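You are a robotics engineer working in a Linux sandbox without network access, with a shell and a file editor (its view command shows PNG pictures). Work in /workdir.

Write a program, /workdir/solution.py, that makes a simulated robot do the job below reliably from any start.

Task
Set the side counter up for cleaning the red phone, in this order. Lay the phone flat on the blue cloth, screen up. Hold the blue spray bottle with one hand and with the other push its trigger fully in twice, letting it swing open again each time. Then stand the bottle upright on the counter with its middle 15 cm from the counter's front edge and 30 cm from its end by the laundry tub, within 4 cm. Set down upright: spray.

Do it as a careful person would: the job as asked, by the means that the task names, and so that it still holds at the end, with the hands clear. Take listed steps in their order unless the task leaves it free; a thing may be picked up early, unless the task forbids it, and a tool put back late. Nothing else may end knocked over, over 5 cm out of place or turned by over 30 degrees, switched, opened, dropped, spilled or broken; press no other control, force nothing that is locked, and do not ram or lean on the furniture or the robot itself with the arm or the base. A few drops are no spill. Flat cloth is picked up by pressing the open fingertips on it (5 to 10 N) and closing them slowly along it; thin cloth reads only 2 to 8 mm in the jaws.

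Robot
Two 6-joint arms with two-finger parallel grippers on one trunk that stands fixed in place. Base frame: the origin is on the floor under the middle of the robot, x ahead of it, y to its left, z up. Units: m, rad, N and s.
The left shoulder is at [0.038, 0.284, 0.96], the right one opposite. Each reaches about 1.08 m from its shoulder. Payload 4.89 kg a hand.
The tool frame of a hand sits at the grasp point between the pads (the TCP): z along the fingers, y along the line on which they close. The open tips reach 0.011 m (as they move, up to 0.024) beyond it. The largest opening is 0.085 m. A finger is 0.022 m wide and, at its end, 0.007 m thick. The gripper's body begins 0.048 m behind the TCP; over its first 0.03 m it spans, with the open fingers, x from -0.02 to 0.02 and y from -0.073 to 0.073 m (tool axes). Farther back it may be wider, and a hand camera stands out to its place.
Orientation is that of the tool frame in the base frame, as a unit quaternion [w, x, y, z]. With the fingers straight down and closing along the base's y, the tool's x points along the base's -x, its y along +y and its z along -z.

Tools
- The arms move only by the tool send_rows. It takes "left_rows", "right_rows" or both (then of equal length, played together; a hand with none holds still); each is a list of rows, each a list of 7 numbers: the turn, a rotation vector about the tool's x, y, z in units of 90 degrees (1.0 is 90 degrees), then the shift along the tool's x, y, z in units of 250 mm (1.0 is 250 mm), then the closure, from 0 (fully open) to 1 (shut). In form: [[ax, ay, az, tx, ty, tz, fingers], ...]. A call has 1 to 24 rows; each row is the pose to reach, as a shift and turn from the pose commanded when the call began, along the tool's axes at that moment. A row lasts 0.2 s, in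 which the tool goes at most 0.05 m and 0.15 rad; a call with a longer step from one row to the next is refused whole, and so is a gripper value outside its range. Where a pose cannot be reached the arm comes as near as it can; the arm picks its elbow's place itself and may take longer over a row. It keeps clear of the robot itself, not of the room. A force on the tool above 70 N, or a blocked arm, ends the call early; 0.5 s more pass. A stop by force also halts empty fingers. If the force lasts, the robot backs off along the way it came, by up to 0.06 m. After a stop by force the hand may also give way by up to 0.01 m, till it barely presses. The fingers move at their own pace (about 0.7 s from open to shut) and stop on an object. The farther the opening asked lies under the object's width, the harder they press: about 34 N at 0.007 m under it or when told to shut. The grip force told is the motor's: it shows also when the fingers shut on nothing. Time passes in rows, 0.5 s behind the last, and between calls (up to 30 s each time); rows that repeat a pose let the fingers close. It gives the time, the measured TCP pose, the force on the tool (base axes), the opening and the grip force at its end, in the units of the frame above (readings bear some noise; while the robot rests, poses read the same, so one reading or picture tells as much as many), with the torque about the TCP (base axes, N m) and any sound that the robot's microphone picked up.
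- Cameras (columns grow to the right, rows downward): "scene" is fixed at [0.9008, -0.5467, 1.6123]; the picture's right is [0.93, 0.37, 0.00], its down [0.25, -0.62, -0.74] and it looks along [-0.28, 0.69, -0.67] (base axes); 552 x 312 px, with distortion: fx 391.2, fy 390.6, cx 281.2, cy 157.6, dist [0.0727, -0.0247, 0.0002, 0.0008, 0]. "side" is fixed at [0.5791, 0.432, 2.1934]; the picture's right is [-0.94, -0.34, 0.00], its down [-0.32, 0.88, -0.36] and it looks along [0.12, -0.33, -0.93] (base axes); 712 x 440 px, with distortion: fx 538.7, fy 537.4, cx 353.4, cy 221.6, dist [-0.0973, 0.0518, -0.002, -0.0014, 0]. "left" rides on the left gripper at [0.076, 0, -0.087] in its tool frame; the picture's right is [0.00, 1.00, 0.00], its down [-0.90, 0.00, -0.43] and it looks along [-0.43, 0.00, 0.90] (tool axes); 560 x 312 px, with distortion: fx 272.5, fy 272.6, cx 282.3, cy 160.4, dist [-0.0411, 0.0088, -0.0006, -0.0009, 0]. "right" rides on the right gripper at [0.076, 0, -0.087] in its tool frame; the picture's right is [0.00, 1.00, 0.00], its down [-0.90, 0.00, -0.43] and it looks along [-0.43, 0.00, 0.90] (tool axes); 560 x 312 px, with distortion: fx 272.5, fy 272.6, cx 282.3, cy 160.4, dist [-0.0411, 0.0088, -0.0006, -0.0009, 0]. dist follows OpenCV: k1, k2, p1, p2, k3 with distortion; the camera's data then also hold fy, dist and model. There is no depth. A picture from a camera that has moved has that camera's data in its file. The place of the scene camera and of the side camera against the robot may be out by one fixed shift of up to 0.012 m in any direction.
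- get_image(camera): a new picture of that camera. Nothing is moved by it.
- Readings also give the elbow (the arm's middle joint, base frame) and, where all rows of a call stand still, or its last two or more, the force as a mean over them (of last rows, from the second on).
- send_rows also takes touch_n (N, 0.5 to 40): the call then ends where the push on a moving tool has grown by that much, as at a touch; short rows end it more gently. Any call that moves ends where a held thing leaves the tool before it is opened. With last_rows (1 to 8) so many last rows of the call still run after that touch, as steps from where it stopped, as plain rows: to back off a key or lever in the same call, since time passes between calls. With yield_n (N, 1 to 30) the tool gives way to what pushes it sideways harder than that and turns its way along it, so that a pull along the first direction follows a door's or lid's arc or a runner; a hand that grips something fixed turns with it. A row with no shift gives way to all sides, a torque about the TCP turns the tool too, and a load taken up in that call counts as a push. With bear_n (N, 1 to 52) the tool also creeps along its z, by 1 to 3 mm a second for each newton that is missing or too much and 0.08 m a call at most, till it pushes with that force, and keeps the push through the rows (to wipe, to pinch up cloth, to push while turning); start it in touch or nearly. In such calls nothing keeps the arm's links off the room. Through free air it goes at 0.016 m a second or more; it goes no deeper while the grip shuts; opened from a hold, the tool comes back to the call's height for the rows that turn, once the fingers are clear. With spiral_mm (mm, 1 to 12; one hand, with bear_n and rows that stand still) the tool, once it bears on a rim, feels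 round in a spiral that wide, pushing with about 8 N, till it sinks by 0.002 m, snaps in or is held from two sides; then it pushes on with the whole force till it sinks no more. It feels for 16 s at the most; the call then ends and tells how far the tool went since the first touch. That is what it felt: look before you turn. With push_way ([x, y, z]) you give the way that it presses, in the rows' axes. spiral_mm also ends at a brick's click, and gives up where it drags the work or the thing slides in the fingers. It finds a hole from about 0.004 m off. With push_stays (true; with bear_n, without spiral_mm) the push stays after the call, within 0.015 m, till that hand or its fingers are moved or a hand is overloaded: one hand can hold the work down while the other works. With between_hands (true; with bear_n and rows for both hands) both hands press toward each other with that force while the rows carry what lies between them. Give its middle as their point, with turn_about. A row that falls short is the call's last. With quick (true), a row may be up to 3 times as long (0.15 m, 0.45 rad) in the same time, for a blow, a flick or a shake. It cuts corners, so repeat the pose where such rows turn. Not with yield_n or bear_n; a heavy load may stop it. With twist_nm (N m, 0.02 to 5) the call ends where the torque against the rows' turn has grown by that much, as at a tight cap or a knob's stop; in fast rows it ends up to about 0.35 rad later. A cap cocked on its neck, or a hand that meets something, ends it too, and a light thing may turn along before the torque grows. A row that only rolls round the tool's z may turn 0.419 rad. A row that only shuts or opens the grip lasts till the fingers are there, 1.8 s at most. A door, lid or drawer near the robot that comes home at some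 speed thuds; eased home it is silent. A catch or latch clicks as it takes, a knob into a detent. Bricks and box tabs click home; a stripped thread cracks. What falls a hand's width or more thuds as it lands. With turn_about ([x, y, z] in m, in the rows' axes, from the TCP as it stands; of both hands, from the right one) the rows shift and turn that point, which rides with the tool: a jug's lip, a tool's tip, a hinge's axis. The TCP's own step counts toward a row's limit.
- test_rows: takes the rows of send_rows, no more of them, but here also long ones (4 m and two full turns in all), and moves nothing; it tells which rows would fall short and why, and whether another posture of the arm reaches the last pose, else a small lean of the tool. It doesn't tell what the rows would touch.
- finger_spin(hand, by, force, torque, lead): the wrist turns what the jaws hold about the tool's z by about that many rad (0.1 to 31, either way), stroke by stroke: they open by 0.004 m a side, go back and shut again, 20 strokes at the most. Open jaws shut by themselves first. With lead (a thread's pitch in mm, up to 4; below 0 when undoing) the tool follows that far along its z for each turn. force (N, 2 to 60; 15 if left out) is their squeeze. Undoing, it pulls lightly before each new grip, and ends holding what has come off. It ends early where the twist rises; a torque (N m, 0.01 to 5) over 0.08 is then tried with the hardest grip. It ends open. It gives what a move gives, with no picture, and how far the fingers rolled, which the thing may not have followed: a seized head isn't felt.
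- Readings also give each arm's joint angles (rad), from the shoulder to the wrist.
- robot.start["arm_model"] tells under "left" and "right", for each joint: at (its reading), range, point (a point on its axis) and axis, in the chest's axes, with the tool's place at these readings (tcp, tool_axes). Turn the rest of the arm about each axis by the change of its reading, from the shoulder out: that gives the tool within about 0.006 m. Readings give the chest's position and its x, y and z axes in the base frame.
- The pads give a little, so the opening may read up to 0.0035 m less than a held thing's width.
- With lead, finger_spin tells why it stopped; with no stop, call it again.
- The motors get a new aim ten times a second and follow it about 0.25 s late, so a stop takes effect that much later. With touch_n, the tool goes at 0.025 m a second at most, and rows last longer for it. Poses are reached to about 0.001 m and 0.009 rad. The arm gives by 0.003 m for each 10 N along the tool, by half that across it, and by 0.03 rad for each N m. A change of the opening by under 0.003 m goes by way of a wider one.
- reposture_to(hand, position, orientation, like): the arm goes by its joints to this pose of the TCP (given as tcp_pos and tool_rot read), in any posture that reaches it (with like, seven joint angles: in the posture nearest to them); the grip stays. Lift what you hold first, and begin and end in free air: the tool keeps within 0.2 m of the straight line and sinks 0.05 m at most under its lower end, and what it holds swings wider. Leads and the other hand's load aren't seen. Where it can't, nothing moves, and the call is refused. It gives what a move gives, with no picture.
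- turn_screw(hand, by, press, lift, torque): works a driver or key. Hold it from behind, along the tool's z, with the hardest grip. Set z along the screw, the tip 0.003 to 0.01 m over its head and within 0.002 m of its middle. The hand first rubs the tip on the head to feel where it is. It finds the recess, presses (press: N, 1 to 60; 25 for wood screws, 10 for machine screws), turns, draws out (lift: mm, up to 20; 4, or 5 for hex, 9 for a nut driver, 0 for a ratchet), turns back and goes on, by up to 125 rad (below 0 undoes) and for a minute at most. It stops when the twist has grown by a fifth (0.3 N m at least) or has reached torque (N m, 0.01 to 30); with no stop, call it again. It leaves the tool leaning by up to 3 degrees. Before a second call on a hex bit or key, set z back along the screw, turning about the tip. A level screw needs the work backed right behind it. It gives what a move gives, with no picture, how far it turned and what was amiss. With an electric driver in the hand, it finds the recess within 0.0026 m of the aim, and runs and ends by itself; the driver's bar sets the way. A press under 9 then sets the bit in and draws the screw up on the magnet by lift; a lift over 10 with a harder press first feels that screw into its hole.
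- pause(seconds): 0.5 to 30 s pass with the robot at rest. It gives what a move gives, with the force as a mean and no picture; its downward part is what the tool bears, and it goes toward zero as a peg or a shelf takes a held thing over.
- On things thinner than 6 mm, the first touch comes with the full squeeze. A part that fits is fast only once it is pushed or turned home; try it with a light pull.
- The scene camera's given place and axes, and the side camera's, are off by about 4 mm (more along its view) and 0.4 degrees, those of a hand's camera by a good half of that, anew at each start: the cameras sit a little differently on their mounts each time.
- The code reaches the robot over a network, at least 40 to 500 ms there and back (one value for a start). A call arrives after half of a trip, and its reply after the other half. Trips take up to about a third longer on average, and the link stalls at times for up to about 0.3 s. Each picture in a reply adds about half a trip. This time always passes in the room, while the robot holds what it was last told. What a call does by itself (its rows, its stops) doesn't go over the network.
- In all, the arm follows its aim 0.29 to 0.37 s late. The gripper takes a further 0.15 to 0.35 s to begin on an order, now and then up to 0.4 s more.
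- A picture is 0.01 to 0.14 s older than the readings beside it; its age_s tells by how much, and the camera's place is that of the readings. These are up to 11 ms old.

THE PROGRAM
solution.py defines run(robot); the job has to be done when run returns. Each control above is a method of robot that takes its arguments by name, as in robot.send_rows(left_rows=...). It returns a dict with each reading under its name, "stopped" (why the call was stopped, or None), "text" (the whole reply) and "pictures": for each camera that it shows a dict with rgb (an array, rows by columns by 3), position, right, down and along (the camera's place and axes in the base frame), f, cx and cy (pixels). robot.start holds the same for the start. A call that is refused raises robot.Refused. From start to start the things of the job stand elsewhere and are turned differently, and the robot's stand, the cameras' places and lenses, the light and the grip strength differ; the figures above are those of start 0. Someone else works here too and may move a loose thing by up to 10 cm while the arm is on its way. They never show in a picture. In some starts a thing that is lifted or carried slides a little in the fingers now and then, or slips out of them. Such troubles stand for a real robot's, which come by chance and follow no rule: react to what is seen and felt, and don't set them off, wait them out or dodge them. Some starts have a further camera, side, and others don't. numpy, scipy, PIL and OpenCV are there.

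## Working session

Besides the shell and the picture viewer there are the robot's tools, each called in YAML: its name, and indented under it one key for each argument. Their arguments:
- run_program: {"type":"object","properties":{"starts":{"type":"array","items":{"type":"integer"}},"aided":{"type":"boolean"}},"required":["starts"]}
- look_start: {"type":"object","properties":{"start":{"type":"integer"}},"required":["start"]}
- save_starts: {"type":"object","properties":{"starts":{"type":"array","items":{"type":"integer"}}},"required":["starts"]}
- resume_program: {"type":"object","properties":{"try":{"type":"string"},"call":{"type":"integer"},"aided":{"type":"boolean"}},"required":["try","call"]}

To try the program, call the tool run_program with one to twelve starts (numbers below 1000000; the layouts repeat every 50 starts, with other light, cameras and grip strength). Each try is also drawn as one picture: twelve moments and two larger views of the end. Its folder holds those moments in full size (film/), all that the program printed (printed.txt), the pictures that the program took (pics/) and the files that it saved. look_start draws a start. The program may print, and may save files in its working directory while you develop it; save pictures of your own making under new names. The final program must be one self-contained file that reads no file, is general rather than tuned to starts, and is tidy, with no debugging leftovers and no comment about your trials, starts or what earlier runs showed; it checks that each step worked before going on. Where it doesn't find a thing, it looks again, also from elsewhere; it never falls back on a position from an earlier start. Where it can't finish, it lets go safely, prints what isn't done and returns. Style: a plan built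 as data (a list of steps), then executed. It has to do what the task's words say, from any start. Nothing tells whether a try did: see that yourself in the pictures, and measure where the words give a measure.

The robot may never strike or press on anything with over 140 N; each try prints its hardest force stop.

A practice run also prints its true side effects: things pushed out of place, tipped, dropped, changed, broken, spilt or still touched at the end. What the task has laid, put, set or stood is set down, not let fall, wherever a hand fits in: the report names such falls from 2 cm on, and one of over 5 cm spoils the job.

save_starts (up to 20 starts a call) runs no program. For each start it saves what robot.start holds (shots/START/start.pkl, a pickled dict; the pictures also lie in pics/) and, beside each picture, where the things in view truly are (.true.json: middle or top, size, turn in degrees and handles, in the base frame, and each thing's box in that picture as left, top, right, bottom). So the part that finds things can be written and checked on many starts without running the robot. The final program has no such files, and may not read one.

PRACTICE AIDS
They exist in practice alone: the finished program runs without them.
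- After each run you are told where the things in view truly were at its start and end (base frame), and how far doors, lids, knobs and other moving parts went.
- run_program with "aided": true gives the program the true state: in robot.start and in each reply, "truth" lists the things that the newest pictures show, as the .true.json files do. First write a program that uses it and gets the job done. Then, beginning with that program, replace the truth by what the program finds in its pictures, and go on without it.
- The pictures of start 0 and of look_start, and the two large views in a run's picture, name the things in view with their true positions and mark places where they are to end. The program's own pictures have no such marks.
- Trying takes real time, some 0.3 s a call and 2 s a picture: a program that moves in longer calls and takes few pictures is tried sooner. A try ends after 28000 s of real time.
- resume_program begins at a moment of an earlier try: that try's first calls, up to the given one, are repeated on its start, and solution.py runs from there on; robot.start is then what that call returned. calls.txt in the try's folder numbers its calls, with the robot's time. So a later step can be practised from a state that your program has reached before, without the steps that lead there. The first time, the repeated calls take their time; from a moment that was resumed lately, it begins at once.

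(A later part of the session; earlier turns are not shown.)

View /workdir/dev/m1.png

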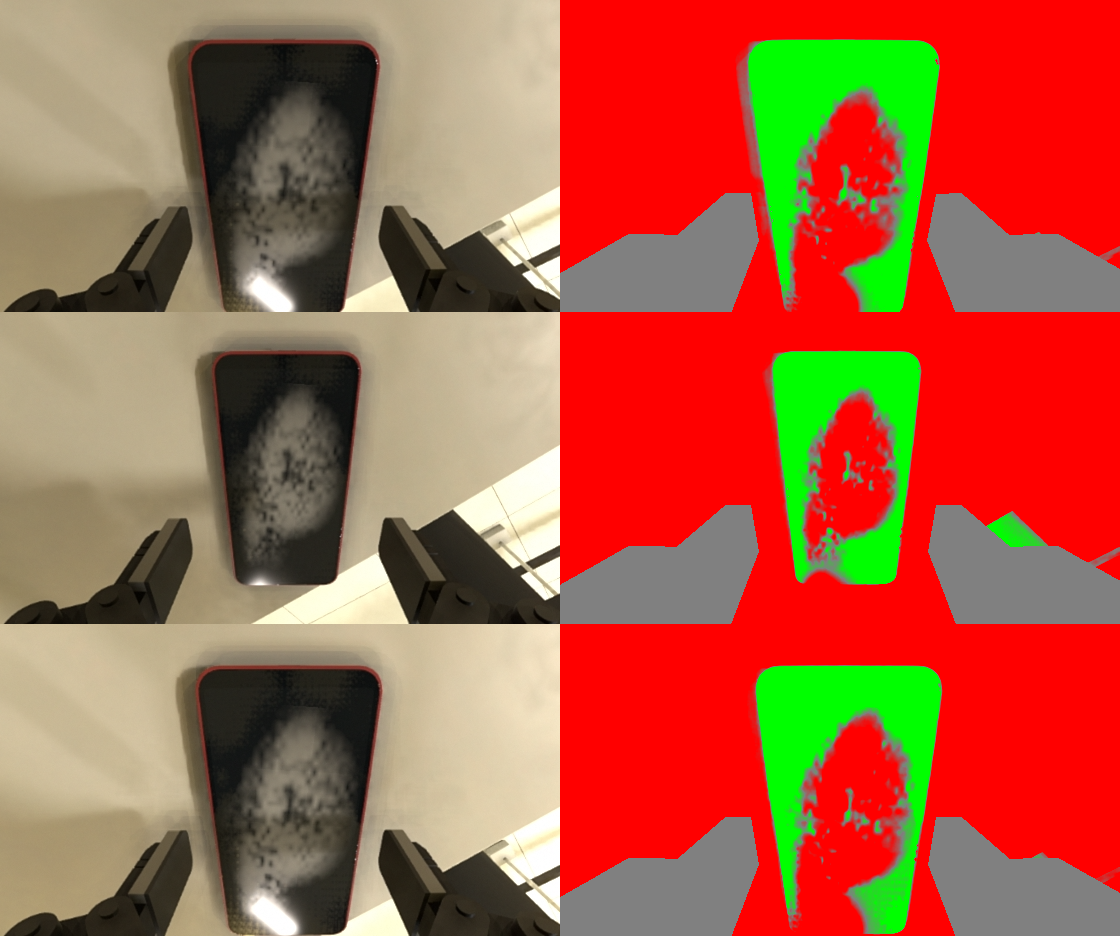

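```bash
cd /workdir && ls -la . src dev && wc -l src/*.py && cat dev/build.sh && cat src/p1.py
```

```text
.:
total 104
drwxr-xr-x  8 agent agent  4096 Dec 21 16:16 .
drwxr-xr-x 22 root  root   4096 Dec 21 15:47 ..
drwxr-xr-x  3 agent agent  4096 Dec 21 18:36 dev
drwxr-xr-x  2 agent agent  4096 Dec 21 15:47 pics
drwxr-xr-x 25 agent agent  4096 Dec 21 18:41 runs
drwxr-xr-x 22 agent agent  4096 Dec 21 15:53 shots
-rw-r--r--  1 agent agent 70999 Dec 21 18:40 solution.py
drwxr-xr-x  2 agent agent  4096 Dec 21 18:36 src
drwxr-xr-x  3 agent agent  4096 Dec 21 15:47 start0

dev:
total 2144
drwxr-xr-x 3 agent agent    4096 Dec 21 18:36 .
drwxr-xr-x 8 agent agent    4096 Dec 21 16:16 ..
-rw-r--r-- 1 agent agent    7478 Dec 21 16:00 base.py
-rw-r--r-- 1 agent agent    2292 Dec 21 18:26 bf.py
-rwxr-xr-x 1 agent agent      85 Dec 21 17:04 build.sh
-rw-r--r-- 1 agent agent    2055 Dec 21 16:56 cal.py
-rw-r--r-- 1 agent agent     907 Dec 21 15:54 crop.py
-rw-r--r-- 1 agent agent    2568 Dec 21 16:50 cs.py
-rw-r--r-- 1 agent agent    1328 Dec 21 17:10 d1.py
-rw-r--r-- 1 agent agent     867 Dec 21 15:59 dry.py
-rw-r--r-- 1 agent agent     707 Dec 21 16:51 ed.py
-rw-r--r-- 1 agent agent     202 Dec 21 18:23 edit1.py
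-rw-r--r-- 1 agent agent     545 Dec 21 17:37 ev.py
-rw-r--r-- 1 agent agent    7336 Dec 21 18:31 fake.py
-rw-r--r-- 1 agent agent     639 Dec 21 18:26 fb.py
-rw-r--r-- 1 agent agent    1426 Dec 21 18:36 knock.py
-rw-r--r-- 1 agent agent     702 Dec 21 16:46 lm.py
-rw-r--r-- 1 agent agent     591 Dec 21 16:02 logmont.py
-rw-r--r-- 1 agent agent  820698 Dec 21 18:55 m1.png
-rw-r--r-- 1 agent agent 1208383 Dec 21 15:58 m2.png
-rw-r--r-- 1 agent agent     549 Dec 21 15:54 mont.py
drwxr-xr-x 3 agent agent    4096 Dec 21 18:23 old
-rw-r--r-- 1 agent agent     894 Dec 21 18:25 ov.py
-rw-r--r-- 1 agent agent    3343 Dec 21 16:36 p2_truth.py
-rw-r--r-- 1 agent agent     662 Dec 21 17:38 rl.py
-rw-r--r-- 1 agent agent     494 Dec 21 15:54 summ.py
-rw-r--r-- 1 agent agent     684 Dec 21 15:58 t1.py
-rw-r--r-- 1 agent agent    1011 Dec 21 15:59 t2.py
-rw-r--r-- 1 agent agent     904 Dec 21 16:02 t3.py
-rw-r--r-- 1 agent agent     802 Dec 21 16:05 t4.py
-rw-r--r-- 1 agent agent    1206 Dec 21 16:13 t5.py
-rw-r--r-- 1 agent agent    1099 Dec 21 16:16 t6.py
-rw-r--r-- 1 agent agent    2190 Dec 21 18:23 tail.py
-rwxr-xr-x 1 agent agent     261 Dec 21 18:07 tr.sh
-rw-r--r-- 1 agent agent     456 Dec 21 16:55 v2.py
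-rw-r--r-- 1 agent agent     732 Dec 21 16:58 v3.py
-rw-r--r-- 1 agent agent    3450 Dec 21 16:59 vt.py
-rw-r--r-- 1 agent agent    1460 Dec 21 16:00 x1.py
-rw-r--r-- 1 agent agent    2698 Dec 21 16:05 x2.py

src:
total 80
drwxr-xr-x 2 agent agent  4096 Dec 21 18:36 .
drwxr-xr-x 8 agent agent  4096 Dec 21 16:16 ..
-rw-r--r-- 1 agent agent 22222 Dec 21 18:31 p1.py
-rw-r--r-- 1 agent agent 15196 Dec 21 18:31 p2.py
-rw-r--r-- 1 agent agent 29965 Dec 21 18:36 p3.py
  480 src/p1.py
  270 src/p2.py
  630 src/p3.py
 1380 total
#!/bin/bash
cd /workdir; cat src/p1.py src/p2.py src/p3.py dev/tail.py > solution.py
"""Set the side counter up for cleaning the phone.

The job is the list PLAN at the end of this file.  Lengths are in m, angles in rad, forces in N.
A pose is a 4 x 4 matrix in the base frame.  A place is (x, y, z, yaw, lean): z is the height of the thing's
lowest point, and lean, about its own x axis, is 0 except for a bottle that has fallen.
"""
from collections import namedtuple
from functools import lru_cache
from itertools import product

import cv2
import numpy as np
from scipy.optimize import minimize
from scipy.signal import find_peaks
from scipy.sparse.csgraph import dijkstra
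from scipy.spatial.transform import Rotation

HANDS = ("left", "right")
OTHER = {"left": "right", "right": "left"}
SIDE = {"left": 1, "right": -1}
UP = np.array([0.0, 0.0, 1.0])
deg = np.radians
ALL_YAWS = deg(np.arange(-180, 180, 15))

# What the task asks for.
STROKES = 2
FROM_FRONT, FROM_END, GOAL_TOLERANCE = 0.15, 0.30, 0.04

# The things.  Phone: x along it.  Bottle: x toward the nozzle, origin under the neck.
PHONE_WIDTH, CLOTH_THICK = 0.073, 0.002
FLAT_SIZES = {"phone": (0.153, PHONE_WIDTH, 0.007), "cloth": (0.138, 0.138, CLOTH_THICK)}
BOTTLE_MIDDLE = 0.005
NECK_HEIGHT, NECK_WIDTH = 0.147, 0.028
COLLAR_HEIGHT, COLLAR_WIDTH = 0.171, 0.033
HEAD_HEIGHT, HEAD_WIDTH = 0.207, 0.024
TRIGGER_PIVOT = np.array([0.0365, 0.0, 0.203])
TRIGGER_KNEE = np.array([0.047, 0.0, 0.171])
TRIGGER_SWING = deg(20)
UPRIGHT = deg(8)

# The gripper, and its camera in the tool frame.
FULL_OPEN = 0.085
EYE_AT, EYE_WAY = np.array([0.076, 0.0, -0.087]), np.array([-0.43, 0.0, 0.90])

# The part of the counter that is searched for things: x and y ranges from its front corner by the tub.
WORK_AREA = [(0.0, 0.42), (-0.95, -0.05)]

# Space to keep out of, as (low, high) corners from the counter's front corner by the tub.
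KEEP_OUT = [
    ((-0.01, -1.12, -1.0), (0.6, 0.7, 0.0)),      # counter and tub
    ((0.417, -0.595, 0.0), (0.6, -0.19, 0.302)),  # parts cabinet
    ((0.32, -1.07, 0.0), (0.6, -0.69, 0.135)),    # bins
    ((0.04, -0.155, 0.0), (0.42, 0.04, 0.15)),    # the strip where the clear jug stands
    ((0.0, -1.12, 0.0), (0.32, -0.88, 0.02)),     # small tools at the far end
    ((0.6, -2.0, -1.0), (1.0, 2.0, 2.0)),         # wall
]


class Setback(Exception):
    """A step did not go as planned; the executor makes all safe and tries again."""


# ---------------------------------------------------------------- geometry

def unit(v):
    return np.asarray(v, float) / np.linalg.norm(v, axis=-1, keepdims=True)


def dot(a, b):
    return np.sum(a * b, axis=-1)


def wrap(angle):
    return (angle + np.pi) % (2 * np.pi) - np.pi


def heading(angle):
    return np.stack([np.cos(angle), np.sin(angle), np.zeros_like(angle, float)], -1)


def pose(axes, origin):
    out = np.zeros(np.broadcast_shapes(np.shape(axes)[:-2], np.shape(origin)[:-1]) + (4, 4))
    out[..., :3, :3], out[..., :3, 3], out[..., 3, 3] = axes, origin, 1
    return out


def frame(z, x, origin):
    """The pose with this z axis whose x axis comes nearest to x."""
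    z = unit(z)
    x = unit(x - z * dot(x, z)[..., None])
    return pose(np.stack(np.broadcast_arrays(x, np.cross(z, x), z), -1), origin)


def turned(origin, yaw):
    return frame(UP, heading(yaw), origin)


ROUGH_COUNTER = turned([0.6, 0.5, 0.9], 0.0)   # where to start looking for that corner


def rise(lean):
    """How far the middle of the bottle's base is over its lowest point when it leans."""
    return 0.0245 * np.abs(np.sin(lean)) + 0.071 * np.maximum(-np.cos(lean), 0)


def placed(place):
    x, y, z, yaw, lean = np.moveaxis(np.asarray(place, float), -1, 0)
    up = np.cos(lean)[..., None] * UP - np.sin(lean)[..., None] * heading(yaw + np.pi / 2)
    return frame(up, heading(yaw), np.stack([x, y, z + rise(lean)], -1))


def place_of(at):
    lean = np.arctan2(at[2, 1], at[2, 2])
    return np.array([*at[:2, 3], at[2, 3] - rise(lean), np.arctan2(at[1, 0], at[0, 0]), lean])


def aimed(head, pitch, point):
    """A tool pose that points along a heading, pitched down, and closes on a level line."""
    way = heading(head)
    return frame(way * np.cos(pitch) - UP * np.sin(pitch), -way * np.sin(pitch) - UP * np.cos(pitch), point)


def shifted(at, shift):
    return pose(at[..., :3, :3], at[..., :3, 3] + shift)


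def backed(at, distance):
    return shifted(at, -distance * at[..., :3, 2])


def pivoted(at, point, turn):
    matrix = turn.as_matrix()
    return pose(matrix, point - matrix @ point) @ at


def moved(at, points):
    return points @ np.swapaxes(at[..., :3, :3], -1, -2) + at[..., None, :3, 3]


def turn_between(a, b):
    return Rotation.from_matrix(a[:3, :3].T @ b[:3, :3]).as_rotvec()


def straight(a, b, step):
    """Poses from a (left out) to b, at most step apart and turning in proportion."""
    turn, shift = turn_between(a, b), b[:3, 3] - a[:3, 3]
    count = int(max(np.linalg.norm(shift), np.linalg.norm(turn) / 4) / step) + 1
    part = np.arange(1, count + 1)[:, None] / count
    return pose(a[:3, :3] @ Rotation.from_rotvec(turn * part).as_matrix(), a[:3, 3] + shift * part)


def box(at, low, high):
    low, high = np.array(low), np.array(high)
    return np.linalg.inv(at @ pose(np.eye(3), (low + high) / 2)), (high - low) / 2


def outside(points, block):
    """How far points lie outside a box (below 0: inside)."""
    over = np.abs(points @ block[0][:3, :3].T + block[0][:3, 3]) - block[1]
    return np.linalg.norm(np.maximum(over, 0), axis=-1) + np.minimum(over.max(-1), 0)


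def beads(a, b, radius, count):
    """Balls (x, y, z, radius) strung from a to b."""
    a, b = np.asarray(a, float)[..., None, :], np.asarray(b, float)[..., None, :]
    centres = a + (b - a) * np.linspace(0, 1, count)[:, None]
    return np.concatenate([centres, np.full(centres.shape[:-1] + (1,), radius)], -1)


def balls_moved(at, balls):
    centres = moved(at, balls[:, :3])
    return np.concatenate([centres, np.broadcast_to(balls[:, 3:], centres.shape[:-1] + (1,))], -1)


def balls_apart(a, b):
    square = dot(a[..., :3], a[..., :3])[..., None] + dot(b[..., :3], b[..., :3])[..., None, :] \
        - 2 * a[..., :3] @ np.swapaxes(b[..., :3], -1, -2)
    return (np.sqrt(np.abs(square)) - a[..., 3:] - b[..., None, :, 3]).min((-2, -1))


# ---------------------------------------------------------------- shapes

def tip_reach(opening):
    """How far the fingertips stand beyond the TCP: they swing forward as they close."""
    link, pivot = 0.0572, 0.005
    forward = lambda width: np.sqrt(link ** 2 - (width / 2 - pivot) ** 2)
    return 0.011 + forward(opening) - forward(FULL_OPEN)


PALM_BALLS = np.vstack([beads((0, 0, -0.25), (0, 0, -0.1), 0.043, 6),
                        beads((0, -0.04, -0.072), (0, 0.04, -0.072), 0.028, 3),
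                        beads((-0.04, 0, -0.112), (-0.04, 0, -0.093), 0.028, 2),
                        [(0.078, 0, -0.1, 0.026)]])


def finger_balls(opening):
    y, tip = opening / 2, tip_reach(opening)
    return np.array([(0, side * (y + out), tip - back, radius) for side in (1, -1)
                     for out, back, radius in ((0.003, 0.009, 0.012), (0.004, 0.026, 0.013), (0.008, 0.05, 0.021))])


def finger_parts(opening):
    """The fingers as convex parts: each a pad, and the links behind it."""
    y, tip = opening / 2, tip_reach(opening)
    ring = lambda z, half, inner, outer: [(x, across, z) for x in (-half, half) for across in (inner, outer)]
    pad = ring(tip + 0.002, 0.013, y - 0.002, y + 0.009) + ring(tip - 0.04, 0.014, y - 0.002, y + 0.018)
    links = ring(tip - 0.033, 0.02, y + 0.002, y + 0.025) + ring(-0.06, 0.022, y - 0.005, y + 0.04)
    return [np.array(part) * (1, side, 1) for part in (pad, links) for side in (1, -1)]


def band(low, high):
    """A convex part between two oval rings, each given as (z, half length, half width)."""
    angle = np.linspace(0, 2 * np.pi, 24, endpoint=False)
    return np.vstack([heading(angle) * (length, width, 0) + z * UP for z, length, width in (low, high)])


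def slab(outline, width):
    """A convex part: an outline of (x, z) points drawn out along y."""
    return np.array([(x, y, z) for x, z in outline for y in (-width / 2, width / 2)])


@lru_cache
def bottle_parts(swing=0.0):
    """The bottle as convex parts, (colour, corners), with its trigger pushed in by an angle."""
    body = [(0.0, 0.041, 0.0245), (0.071, 0.042, 0.0249), (0.08, 0.041, 0.0246), (0.095, 0.0343, 0.0207),
            (0.11, 0.0263, 0.0178), (0.125, 0.018, 0.0165), (0.139, 0.0125, 0.0125), (0.162, 0.0125, 0.0125)]
    trigger = [slab([(0.033, 0.2), (0.04, 0.2), (0.047, 0.171), (0.04, 0.171)], 0.013),
               slab([(0.04, 0.171), (0.047, 0.171), (0.0435, 0.155), (0.038, 0.155)], 0.013)]
    hinge = Rotation.from_rotvec([0, swing, 0])
    return [("blue" if low[0] > 0.075 else "label", band(low, high)) for low, high in zip(body, body[1:])] + [
        ("orange", band((0.162, 0.0158, 0.0158), (0.182, 0.0158, 0.0158))),
        ("orange", band((0.182, 0.0105, 0.0105), (0.194, 0.0105, 0.0105))),
        ("white", slab([(-0.041, 0.183), (-0.035, 0.181), (-0.018, 0.192), (-0.018, 0.221), (-0.031, 0.218)], 0.024)),
        ("white", slab([(-0.018, 0.192), (0.012, 0.194), (0.044, 0.202), (0.044, 0.224), (-0.018, 0.221)], 0.024)),
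        ("orange", slab([(0.044, 0.206), (0.058, 0.206), (0.058, 0.221), (0.044, 0.221)], 0.015)),
    ] + [("orange", hinge.apply(part - TRIGGER_PIVOT) + TRIGGER_PIVOT) for part in trigger]


Grip = namedtuple("Grip", "pose opening width cost")   # pose: of the tool, in the thing's frame
Shape = namedtuple("Shape", "balls blocks")            # as a load, and as something in the way

SHAPES = {
    "phone": Shape(np.vstack([beads((-0.06, y, 0.004), (0.06, y, 0.004), 0.022, 5) for y in (-0.02, 0.02)]),
                   [((-0.08, -0.04, 0), (0.08, 0.04, 0.045))]),
    "bottle": Shape(np.vstack([beads((x, 0, 0.025), (x, 0, 0.085), 0.027, 3) for x in (-0.015, 0.015)]
                              + [beads((0, 0, 0.12), (0, 0, 0.17), 0.022, 3), [(0.042, 0, 0.167, 0.013)],
                                 beads((-0.028, 0, 0.205), (0.046, 0, 0.21), 0.018, 4)]),
                    [((-0.05, -0.034, 0), (0.05, 0.034, 0.11)), ((-0.034, -0.028, 0.11), (0.034, 0.028, 0.16)),
                     ((-0.049, -0.025, 0.148), (0.067, 0.025, 0.232))]),
}


def phone_grips():
    """Across the phone's width, leaning along its length, the lowest finger corner just off the counter."""
    grips = []
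    for head, lean in product((0, np.pi), deg(np.arange(-48, 49, 6))):
        tips = heading(head) * 0.014 * np.sin(lean) + UP * (0.001 + 0.011 * abs(np.sin(lean)))
        grips.append(Grip(backed(aimed(head, np.pi / 2 - lean, tips), tip_reach(PHONE_WIDTH)),
                          FULL_OPEN, PHONE_WIDTH, 2.5 * lean ** 2))
    return grips


def collar_grips():
    """Round the bottle's collar from behind or above: the trigger stays free and its push goes into the pads."""
    return [Grip(backed(aimed(0.0, pitch, COLLAR_HEIGHT * UP), 0.013), opening, COLLAR_WIDTH,
                 0.5 * (pitch - deg(30)) ** 2 + 0.5 * (opening < FULL_OPEN))
            for pitch in deg(np.arange(20, 101, 10)) for opening in (FULL_OPEN, 0.056)]


def head_grips():
    """On the flat sides of the bottle's head, from the front."""
    return [Grip(backed(aimed(np.pi, pitch, HEAD_HEIGHT * UP), 0.019), opening, HEAD_WIDTH,
                 0.5 + 0.5 * (opening < FULL_OPEN))
            for pitch in deg(np.arange(20, 81, 15)) for opening in (FULL_OPEN, 0.05)]


def neck_grips():
    """Round the bottle's neck; least liked from its broad side, toward which it tips easily."""
    return [Grip(backed(aimed(head, pitch, NECK_HEIGHT * UP), 0.01), opening, NECK_WIDTH,
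                 1 + 2 * np.sin(head) ** 2 + 0.5 * (opening < FULL_OPEN))
            for head in deg([-60, -45, -30, -15, 15, 30, 45, 60, 180]) for pitch in deg([4, 12, 18])
            for opening in (FULL_OPEN, 0.05)]


def broadside_grips():
    """Round the neck with one finger inside the trigger: for a bottle that lies, or has no other side free."""
    rolls = [np.eye(4), np.diag([-1.0, -1, 1, 1])]
    return [Grip(backed(aimed(side * (np.pi / 2 + skew), pitch, NECK_HEIGHT * UP), 0.012 + 0.02 * abs(skew)) @ roll,
                 0.044, NECK_WIDTH + 0.004 * abs(pitch), 3.5 + 2 * pitch ** 2 + 3 * abs(skew))
            for side, skew, pitch, roll in product((1, -1), deg([-15, 0, 15]), deg([-25, -10, 5, 20, 35]), rolls)]


def trigger_touches(hand):
    """Poses in the bottle's frame for shut fingers to lie sideways against the trigger, just under its knee."""
    return np.array([backed(aimed(np.pi + SIDE[hand] * deg(75), pitch,
                                  TRIGGER_KNEE + (0.0105, 0, -0.011 / np.cos(pitch))), 0.01)
                     for pitch in deg([20, 28, 36])])


# ---------------------------------------------------------------- arms and routes

class Arm:
    """Closed-form kinematics of one arm, elbow up; the right arm is worked out as a mirrored left one."""

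    def __init__(self, start, hand):
        model = start["arm_model"][hand]
        self.mirror = np.array([1.0, SIDE[hand], 1.0])
        self.chest = np.array(start["chest position"])
        points, tcp = np.array(model["point"]) * self.mirror, np.array(model["tcp"]) * self.mirror
        axes = np.array(model["axis"]) * self.mirror * SIDE[hand]
        across, wrist = unit(axes[1]), unit(axes[5])
        length = lambda v, axis: np.linalg.norm(v - axis * (v @ axis))
        self.root = points[0]
        self.upper, self.fore = length(points[3] - points[1], across), length(points[4] - points[3], across)
        self.inset = (points[0] - points[5]) @ across
        self.link, self.hand = (tcp - points[5]) @ wrist, length(tcp - points[5], wrist)
        self.low, self.high = np.delete(model["range"], 2, axis=0).T + [[0.05], [-0.05]]
        self.low[[2, 4]], self.high[4] = 0.2, np.pi - 0.2

    def joints(self, at):
        """Joint angles for tool poses; NaN out of reach, near a limit or near a singular posture."""
        axes = at[..., :3, :3] * np.outer(self.mirror, self.mirror)
        x, z = axes[..., 0], axes[..., 2]
        wrist = (at[..., :3, 3] - self.chest) * self.mirror - self.root - self.hand * z
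        with np.errstate(invalid="ignore", divide="ignore"):
            swing = np.arctan2(wrist[..., 1], wrist[..., 0]) \
                + np.arcsin(self.inset / np.hypot(wrist[..., 0], wrist[..., 1]))
            ahead, across = heading(swing), heading(swing + np.pi / 2)
            bend = np.arccos(-dot(z, across))
            link = unit(np.cross(z, across))
            end = wrist - self.link * link
            out, up = dot(end, ahead), end[..., 2]
            elbow = np.arccos((out ** 2 + up ** 2 - self.upper ** 2 - self.fore ** 2) / (2 * self.upper * self.fore))
            lift = np.arctan2(out, up) - np.arctan2(self.fore * np.sin(elbow), self.upper + self.fore * np.cos(elbow))
            pitch = (lift + elbow - np.arctan2(-link[..., 2], dot(link, ahead)) - self.low[3]) % (2 * np.pi)
            roll = np.arctan2(dot(x, np.cross(z, link)), -dot(x, link))
        q = np.stack([-swing, lift, elbow, pitch + self.low[3], bend, roll], -1)
        return np.where(((q > self.low) & (q < self.high)).all(-1, keepdims=True), q, np.nan)

    def shape(self, q):
        """The tool's pose and balls along the arm (upper arm first) for joint angles."""
        ahead, across = heading(-q[..., 0]), heading(np.pi / 2 - q[..., 0])
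        lean = lambda angle: np.sin(angle)[..., None] * ahead + np.cos(angle)[..., None] * UP
        elbow = self.root + self.upper * lean(q[..., 1])
        end = elbow + self.fore * lean(q[..., 1] + q[..., 2])
        pitch = q[..., 1] + q[..., 2] - q[..., 3]
        link, inner = lean(pitch + np.pi / 2), end - self.inset * across
        z = -np.sin(q[..., 4:5]) * lean(pitch) - np.cos(q[..., 4:5]) * across
        x = np.sin(q[..., 5:]) * np.cross(z, link) - np.cos(q[..., 5:]) * link
        tcp = inner + self.link * link + self.hand * z
        balls = np.concatenate([beads(self.root - 0.138 * across, elbow - 0.138 * across, 0.06, 6),
                                beads(elbow, end, 0.05, 8), beads(end + 0.015 * across, inner, 0.047, 4),
                                beads(inner - 0.015 * link, inner + self.link * link, 0.045, 3)], -2)
        balls[..., :3] = balls[..., :3] * self.mirror + self.chest
        return frame(z * self.mirror, x * self.mirror, tcp * self.mirror + self.chest), balls

    def balls(self, q, opening):
        tool, links = self.shape(q)
        return np.concatenate([links, balls_moved(tool, np.vstack([PALM_BALLS, finger_balls(opening)]))], -2)


class Space:
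    """The room one arm has: among boxes (the counter first), the other arm and its own links."""

    def __init__(self, arm, blocks, other, opening, load=None):
        self.arm, self.blocks, self.other, self.opening, self.load = arm, blocks, other, opening, load

    def gap(self, q, touching=False):
        """The least clearance at each posture; with touching, fingers and load may meet the counter."""
        q = np.asarray(q)
        out, good = np.full(q.shape[:-1], -1.0), np.isfinite(q).all(-1)
        body = self.arm.balls(q[good], self.opening)
        solid = body.shape[-2] - 6 * touching
        every = body if self.load is None else np.concatenate(
            [body, balls_moved(self.arm.shape(q[good])[0], self.load)], -2)
        gaps = [(outside(balls[..., :3], block) - balls[..., 3]).min(-1)
                for block, balls in zip(self.blocks, [body[:, :solid]] + [every] * len(self.blocks))]
        gaps.append(3 * balls_apart(body[:, :17], body[:, 26:]))
        if self.other is not None:
            gaps.append(balls_apart(every, self.other))
        out[good] = np.min(gaps, axis=0)
        return out

    def cost(self, at, touching=False):
        """How awkward and tight tool poses are; infinite where they cannot be taken."""
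        q = self.arm.joints(at)
        gap = self.gap(q, touching)
        return np.where(gap > 0.002, strain(q) + 2 * short_of(gap, 0.04), np.inf)


def short_of(value, enough):
    return (np.maximum(enough - value, 0) / enough) ** 2


def strain(q):
    return 2 * short_of(q[..., 2], 0.9) + 3 * short_of(np.sin(q[..., 4]), 0.65) \
        + short_of(np.pi - np.abs(q[..., 5]), 0.7)


def route(start, goal, stops, weights, judge, turning=()):
    """The cheapest way by straight legs over some of the stops, as close-set points, or None.

    judge gives each point's extra cost, infinite where it is barred; turning lists the angles that wrap.
    """
    def step(a, b):
        out = b - a
        out[..., turning] = wrap(out[..., turning])
        return out

    def leg(a, b):
        count = int(np.linalg.norm(step(a, b) * weights) / 0.008) + 2
        return a + step(a, b) * np.linspace(0, 1, count)[:, None]

    turning = list(turning)
    length = lambda a, b: np.linalg.norm(step(a, b) * weights, axis=-1)
    extra = judge(stops, False)
    worth = length(start, stops) + length(stops, goal) + 0.1 * extra
    order = np.argsort(worth)[:np.isfinite(worth).sum()]
    nodes = np.vstack([start, goal, stops[order[:20]], stops[order[20:][::max(len(order) // 40, 1)]]])
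    costs = length(nodes[:, None], nodes[None]) + 0.02
    known = np.zeros(costs.shape, bool)
    for _ in range(200):
        total, before = dijkstra(costs, indices=0, return_predecessors=True)
        if not np.isfinite(total[1]):
            return None
        path = [1]
        while path[0]:
            path.insert(0, before[path[0]])
        legs = list(zip(path, path[1:]))
        if all(known[pair] for pair in legs):
            return np.vstack([leg(nodes[a], nodes[b])[1:] for a, b in legs])
        for a, b in legs:
            if not known[a, b]:
                costs[a, b] = costs[b, a] = costs[a, b] * (1 + judge(leg(nodes[a], nodes[b]), True).mean())
                known[a, b] = known[b, a] = True
    return None


def free_route(space, start, goal):
    """Tool poses for an empty hand's way between two postures, or None."""
    random = np.random.default_rng(0)
    stops = start + (goal - start) * random.random((400, 1)) \
        + random.normal(size=(400, 6)) * random.uniform(0.1, 0.6, (400, 1))
    stops = np.clip(stops, space.arm.low + 0.1, space.arm.high - 0.1)
    least = min(0.02, space.gap([start, goal]).min() - 0.003)

    def judge(q, _):
        gap = space.gap(q)
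        ahead = space.arm.shape(q)[0][:, 0, 3] > 0.3
        return np.where((gap > least) & ahead, 4 * short_of(gap, 0.08), np.inf)

    way = route(start, goal, stops, np.array([0.7, 0.7, 0.5, 0.25, 0.25, 0.1]), judge)
    return None if way is None else space.arm.shape(way)[0]


def carry_route(space, grip, start, goal, counter):
    """Tool poses that take a held thing, low over the counter, from place to place, or None."""
    random = np.random.default_rng(0)
    stops = start + (goal - start) * random.random((600, 1))
    stops[:, :2] += random.normal(size=(600, 2)) * random.uniform(0.02, 0.15, (600, 1))
    stops[:, 2] += random.choice([0, 0, 0.02, 0.04], 600)
    stops[:, 3] = start[3] + wrap(goal[3] - start[3]) * random.random(600) \
        + random.normal(size=600) * random.choice([0.3, 0.8, 2.0], 600)
    stops[:, 4] = start[4] * random.uniform(-0.3, 1.3, 600).clip(0, 1)
    ends = np.array([start, goal])
    inward = lambda places: moved(np.linalg.inv(counter), places[:, :3])[:, 0]
    least = min(0.012, space.gap(space.arm.joints(placed(ends) @ grip), True).min() - 0.003)
    brink = min(0.04, inward(ends).min() - 0.003)

    def judge(places, in_a_row):
        q = space.arm.joints(placed(places) @ grip)
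        gap = space.gap(q, True)
        smooth = not in_a_row or np.abs(np.diff(q, axis=0)).max() < 0.4
        extra = 5 * short_of(gap, 0.04) + 0.5 * strain(q) + 3 * short_of(inward(places), 0.1) \
            + 15 * np.maximum(places[:, 2] - ends[:, 2].max(), 0)
        return np.where((gap > least) & (inward(places) > brink) & smooth, extra, np.inf)

    way = route(start, goal, stops, np.array([1, 1, 1, 0.15, 0.2]), judge, turning=[3])
    return None if way is None else placed(way) @ grip
```

```bash
cd /workdir && cat src/p2.py
```

```text
# ---------------------------------------------------------------- seeing

COLOURS = ("none", "blue", "label", "orange", "white")


def ramp(value, zero, width):
    return np.clip((value - zero) / width, -1, 1)


def grid(at, xs, ys):
    """Points of a pose's x-y plane, as rows of x and columns of y."""
    return moved(at, np.stack(np.meshgrid(xs, ys, [0.0], indexing="ij"), -1)[:, :, 0])


class Picture:
    """A hand camera's picture, with the parts that the robot itself fills marked as unknown."""

    def __init__(self, data, hand, tool):
        self.data, self.hand, self.tool, self.eye = data, hand, tool, np.array(data["position"])
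        self.axes = np.array([data["right"], data["down"], data["along"]])
        self.light = np.log(cv2.GaussianBlur(data["rgb"].astype(np.float32), (0, 0), 0.6) + 4)
        self.known = np.ones(self.light.shape[:2], np.float32)
        self.maps, self.stack = {}, None

    def project(self, points):
        local = (points - self.eye) @ self.axes.T
        x, y = np.moveaxis(local[..., :2] / np.maximum(local[..., 2:], 0.01), -1, 0)
        k1, k2, p1, p2, k3 = self.data.get("dist", np.zeros(5))
        r = np.minimum(x * x + y * y, 2.0)
        gain = 1 + r * (k1 + r * (k2 + r * k3)) + 2 * p1 * y.clip(-2, 2) + 2 * p2 * x.clip(-2, 2)
        return np.stack([self.data["f"] * (x * gain + p2 * r) + self.data["cx"],
                         self.data.get("fy", self.data["f"]) * (y * gain + p1 * r) + self.data["cy"]], -1)

    def sample(self, image, points):
        """An image's values where a grid of points shows; 0 beyond its border."""
        return cv2.remap(image, self.project(points).astype(np.float32), None, cv2.INTER_LINEAR)

    def blank(self, image, corners):
        cv2.fillConvexPoly(image, cv2.convexHull(self.project(corners).astype(np.int32)), 0)

    def hide(self, parts, balls):
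        for corners in parts:
            self.blank(self.known, corners)
        for ball in balls:
            way = ball[:3] - self.eye
            depth = way @ self.axes[2]
            if depth > 1.5 * ball[3] and depth > 0.5 * np.linalg.norm(way):
                radius = self.data["f"] * ball[3] * np.linalg.norm(way) / depth ** 2
                cv2.circle(self.known, self.project(ball[:3]).astype(int).tolist(), int(radius) + 2, 0, -1)

    def adjust(self, neutral, seat):
        """Correct the camera's place, and map the evidence (-1 to 1) for each colour against a neutral one."""
        self.eye = self.eye + self.tool[:3, :3] @ seat
        red, green, blue = np.moveaxis(self.light - neutral, -1, 0)
        reddish, bluish = red - green, blue - green
        least = lambda *maps: np.min(maps, axis=0)
        dark = ramp(-green, 0.85, 0.35)
        deep_blue = np.maximum(ramp(bluish, 0.27, 0.08), least(ramp(blue - red, 0.2, 0.25), dark))
        orange = least(ramp(reddish, np.minimum(0.16 - 0.1 * bluish, 0.32), 0.08), ramp(-bluish, 0.22, 0.15),
                       ramp(-reddish, -0.75, 0.1))
        pale = least(ramp(green, -0.8, 0.2), ramp(-np.abs(blue - red), -0.32, 0.1))
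        phone = np.maximum(dark, least(ramp(reddish, 0.4, 0.2), ramp(bluish, -0.45, 0.1)))
        cloth = least(np.maximum(ramp(blue - red, 0.24, 0.12), ramp(-reddish, 0.16, 0.08)), ramp(-bluish, -0.33, 0.05))
        bottle = np.maximum(ramp(bluish, 0.27, 0.08), orange) > 0
        maps = {"none": 0 * pale, "blue": deep_blue, "orange": 2 * orange, "white": 0.3 * (pale - 1),
                "label": np.max([deep_blue, orange, 0.5 * (pale - 1)], axis=0),
                "phone": phone * ~bottle, "cloth": cloth * ~(bottle | (phone > 0))}
        self.maps = {name: (image * self.known).astype(np.float32) for name, image in maps.items()}
        self.maps["orange"] += (1 - self.known) * maps["orange"].clip(0)
        self.stack = np.array([self.maps[colour] for colour in COLOURS])

    def match(self, parts):
        """The colour index and the evidence at each pixel that coloured convex parts would cover."""
        spots = self.project(np.vstack([corners for _, corners in parts]))
        size = self.known.shape[::-1]
        low, high = np.clip([spots.min(0), spots.max(0) + 2], 0, size).astype(int)
        if (high <= low).any():
            return np.zeros(0, int), np.zeros(0)
        outlines = np.split(((spots - low) * 16).astype(np.int32), np.cumsum([len(c) for _, c in parts])[:-1])
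        canvas = np.zeros((high - low)[::-1], np.uint8)
        for index in np.argsort([-np.linalg.norm(corners.mean(0) - self.eye) for _, corners in parts]):
            cv2.fillConvexPoly(canvas, cv2.convexHull(outlines[index]), COLOURS.index(parts[index][0]), shift=4)
        rows, columns = np.nonzero(canvas)
        colours = canvas[rows, columns]
        return colours, self.stack[colours, rows + low[1], columns + low[0]]


def flat_template(size, yaw, cell, reach):
    """Weights for a rectangle seen from above: above 0 just inside its outline, below 0 just outside."""
    ticks = np.arange(-reach, reach + 1) * cell
    over = np.abs(grid(turned(np.zeros(3), -yaw), ticks, ticks)[..., :2]) - np.array(size[:2]) / 2
    beyond = over.max(-1)
    band = np.where(beyond < 0, 0.1 + 0.9 * (beyond > -0.012), 1.0 * (beyond < 0.012))
    return (-ramp(beyond, 0, max(cell, 0.0015)) * band).astype(np.float32)


def search_flat(pictures, name, at, spans, cell, yaws):
    """The best place for a flat thing within spans of a pose: (place, agreement, share of it in view)."""
    size = FLAT_SIZES[name]
    reach = int((np.hypot(*size[:2]) / 2 + 0.018) / cell)
    xs, ys = (np.arange(round(low / cell) - reach, round(high / cell) + reach + 1) * cell for low, high in spans)
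    points = grid(shifted(at, size[2] * UP), xs, ys)
    views = np.array([picture.sample(picture.maps[name], points) for picture in pictures])
    evidence = views.sum(0) / np.maximum(np.abs(views).sum(0), 1)
    templates = [flat_template(size, yaw, cell, reach) for yaw in yaws]
    scores = np.array([cv2.matchTemplate(evidence, template, cv2.TM_CCORR) for template in templates])
    turn, row, column = np.unravel_index(scores.argmax(), scores.shape)
    products = evidence[row:row + 2 * reach + 1, column:column + 2 * reach + 1] * templates[turn]
    halves = [products[templates[turn] > 0], products[templates[turn] < 0]]
    place = np.array([*(points[row + reach, column + reach] - size[2] * UP), place_of(at)[3] + yaws[turn], 0])
    return (place, min(half.sum() / max(np.abs(half).sum(), 1) for half in halves),
            np.abs(halves[0]).sum() / templates[turn].clip(0).sum())


def fit_flat(pictures, name, place):
    """A flat thing's place, refined from a rough one, or None if the pictures do not show it there."""
    for span, cell, turns in ((0.02, 0.002, np.arange(-12, 13, 3)), (0.004, 0.001, np.arange(-3, 3.1, 0.75))):
        place, agreement, seen = search_flat(pictures, name, placed(place), [(-span, span)] * 2, cell, deg(turns))
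    trace("Q", (name, round(float(agreement), 2), round(float(seen), 2)))
    return place if agreement > 0.55 and seen > 0.3 else None


def find_flat(pictures, name, counter):
    rough = search_flat(pictures, name, counter, WORK_AREA, 0.004, deg(np.arange(-90, 90, 6)))[0]
    return fit_flat(pictures, name, rough)


def find_cloth(pictures, counter, phone):
    """Where the cloth lies, leaving out what a phone at the given pose may cover of it."""
    corners = moved(phone, np.array(list(product((-0.5, 0.5), (-0.5, 0.5), (0, 1)))) * FLAT_SIZES["phone"])
    for picture in pictures:
        picture.blank(picture.maps["cloth"], corners)
    return find_flat(pictures, "cloth", counter)


def bottle_match(pictures, at, swing=0.0):
    parts = [(colour, moved(at, corners)) for colour, corners in bottle_parts(swing)]
    return [np.concatenate(column) for column in zip(*(picture.match(parts) for picture in pictures))]


def bottle_score(pictures, at, swing=0.0):
    return bottle_match(pictures, at, swing)[1].sum()


def shows_bottle(pictures, at):
    colours, evidence = bottle_match(pictures, at)
    blue, orange = (evidence[colours == COLOURS.index(colour)] for colour in ("blue", "orange"))
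    trace("Q", ("bottle", round(float(blue.sum() / max(np.abs(blue).sum(), 1)), 2), round(float(orange.sum() / max(np.abs(orange).sum(), 1)), 2), int(np.abs(blue).sum()), int(np.abs(orange).sum())))
    return blue.sum() > 0.6 * np.abs(blue).sum() + 100 and orange.sum() > -0.2 * np.abs(orange).sum()


# How far a rough pose of the bottle may be out: along x, y and z, and in lean, pitch and yaw.
STANDING = np.array([0.007, 0.007, 0.002, 0, 0, 0.15])
FALLEN = np.array([0.01, 0.01, 0.004, 0.1, 0, 0.12])
IN_HAND = np.array([0.005, 0.005, 0.008, 0.06, 0.06, 0.08])


def fit_bottle(pictures, guesses, slack):
    """The bottle's pose, refined from the best of some guesses, or None if the pictures do not show it there."""
    at = max(guesses, key=lambda guess: bottle_score(pictures, guess))
    free, neck = slack > 0, moved(at, NECK_HEIGHT * UP[None])[0]
    facing = Rotation.from_rotvec(place_of(at)[3] * UP)
    weight = 0.004 * np.abs(bottle_match(pictures, at)[1]).sum()

    def varied(values):
        change = np.zeros(6)
        change[free] = values * slack[free]
        return shifted(pivoted(at, neck, facing * Rotation.from_euler("xyz", change[3:]) * facing.inv()), change[:3])

    values = np.zeros(free.sum())
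    for spread in (0.8, 0.3):
        simplex = values + spread * np.vstack([0 * values, np.eye(len(values))])
        values = minimize(lambda v: weight * v @ v - bottle_score(pictures, varied(v)), values, method="Nelder-Mead",
                          options={"initial_simplex": simplex, "xatol": 0.04, "fatol": np.inf, "maxfev": 400}).x
    return varied(values) if shows_bottle(pictures, varied(values)) else None


def find_bottle(pictures, counter):
    """Where the bottle stands or lies: roughly from its colours, then exactly from its shape.  None if not seen."""
    points = grid(counter, *(np.arange(low, high, 0.004) for low, high in WORK_AREA))

    def spot(marks, blur):
        votes = sum(picture.sample(picture.maps[colour], points + height * UP)
                    for picture in pictures for colour, height in marks)
        votes = cv2.GaussianBlur(votes, (0, 0), blur)
        return votes.max(), points[np.unravel_index(votes.argmax(), votes.shape)]

    foot = spot([("blue", 0.085), ("blue", 0.11), ("blue", 0.13), ("blue", 0.15), ("orange", COLLAR_HEIGHT)], 1.5)[1]
    belly = max((spot([("label", height)], 6) for height in (0.03, 0.045, 0.06)), key=lambda pair: pair[0])[1]
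    leaning = placed([(*belly, yaw, side * lean)
                      for yaw, side, lean in product(ALL_YAWS, (1, -1), deg([20, 38, 56, 75, 95]))])
    standing = fit_bottle(pictures, turned(foot, ALL_YAWS), STANDING)
    fallen = fit_bottle(pictures, [shifted(at, -up * at[:3, 2] * (1, 1, 0)) for at in leaning for up in (0.03, 0.06)],
                        FALLEN)
    if fallen is not None and abs(place_of(fallen)[4]) > UPRIGHT \
            and (standing is None or bottle_score(pictures, fallen) > bottle_score(pictures, standing)):
        return place_of(fallen)
    return None if standing is None else place_of(standing)


def find_edge(pictures, at, reach, stretch):
    """The first sharp edge that the pictures agree on, going out along a pose's x: a point on it, or None."""
    outward = np.arange(0, reach, 0.002)
    points, profiles = grid(at, outward, np.arange(-stretch / 2, stretch / 2, 0.004)), []
    for picture in pictures:
        light = cv2.GaussianBlur(picture.sample(picture.light, points), (9, 1), 0)
        seen = cv2.erode(picture.sample(picture.known, points), np.ones((9, 9))) > 0.99
        change = np.linalg.norm(np.gradient(light, axis=0), axis=-1) + 1e-4
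        profiles.append([np.percentile(row[keep], 35) if keep.mean() > 0.6 else np.nan
                         for row, keep in zip(change, seen)])
    counts = np.isfinite(profiles).sum(0)
    sharpness = np.exp(np.nansum(np.log(profiles), axis=0) / counts.clip(1)) * (counts > 1)
    peaks = find_peaks(sharpness, height=max(0.5 * sharpness.max(), 0.015))[0]
    return at[:3, 3] + outward[peaks[0]] * at[:3, 0] if len(peaks) else None


def find_height(pictures):
    """The counter's height, where the lines of sight of both hands to the cloth meet, or None."""
    rough = search_flat(pictures, "cloth", ROUGH_COUNTER, WORK_AREA, 0.004, deg(np.arange(-45, 45, 6)))[0]
    sights = [(picture, fit_flat([picture], "cloth", rough)) for picture in pictures]
    sights = [(picture, place) for picture, place in sights if place is not None]
    if len({picture.hand for picture, _ in sights}) < 2:
        return None
    eyes = np.array([picture.eye for picture, _ in sights])
    ways = unit([place[:3] + CLOTH_THICK * UP for _, place in sights] - eyes)
    normals = np.eye(3) - ways[:, :, None] * ways[:, None]
    return np.linalg.solve(normals.sum(0), (normals @ eyes[..., None]).sum(0))[2, 0]


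def find_counter(pictures):
    """The pose of the counter's front corner by the tub, x into the counter, or None."""
    height = find_height(pictures)
    if height is None:
        return None
    inside = ROUGH_COUNTER[0, 3] + 0.12
    near, far = (find_edge(pictures, turned([inside, y, height], np.pi), 0.2, 0.35) for y in (0.22, -0.28))
    if near is None or far is None:
        return None
    along = unit(near - far)
    yaw = np.arctan2(along[1], along[0])
    end = find_edge([picture for picture in pictures if picture.hand == "left"],
                    turned(near + 0.16 * np.cross(along, UP), yaw), 0.55, 0.28)
    if end is None or abs(yaw - np.pi / 2) > 0.1:
        return None
    return turned(near + along * ((end - near) @ along), yaw - np.pi / 2)


def counter_colour(pictures):
    points = grid(ROUGH_COUNTER, np.arange(0.04, 0.25, 0.01), np.arange(-0.8, -0.2, 0.01))
    return np.median(np.vstack([picture.sample(picture.light, points)[picture.sample(picture.known, points) > 0.99]
                                for picture in pictures]), axis=0)


def seat_error(pictures):
    """How far a camera sits from its given place, in the tool's axes, from the dark pads of its open fingers."""
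    picture = pictures[0]
    brightest = np.max([other.light[..., 1] for other in pictures], axis=0)
    dark = cv2.GaussianBlur(ramp(np.median(brightest) - brightest, 0.8, 0.3).astype(np.float32), (0, 0), 1.2)
    edges = [((0.0105, 0.0447, -0.02), (0.0105, 0.0447, 0.008), -1),     # ends, and the pad's side along y
             ((-0.008, 0.0425, 0.01), (0.008, 0.0425, 0.01), 1),
             ((-0.0115, 0.0425, -0.012), (-0.0115, 0.0425, 0.006), 1)]
    inner, outer = (np.vstack([(np.linspace(a, b, 10) + (0, within * pad, 0)) * (1, side, 1)
                               for a, b, pad in edges for side in (1, -1)]) for within in (0.0008, -0.0008))
    error = np.zeros(3)
    for cell in (0.001, 0.0002):
        errors = error + cell * np.array(list(product(range(-9, 10), repeat=3)))
        darkness = lambda points: picture.sample(dark, moved(picture.tool, points - errors[:, None])).sum(1)
        error = errors[np.argmax(darkness(inner) - darkness(outer))]
    return error
```

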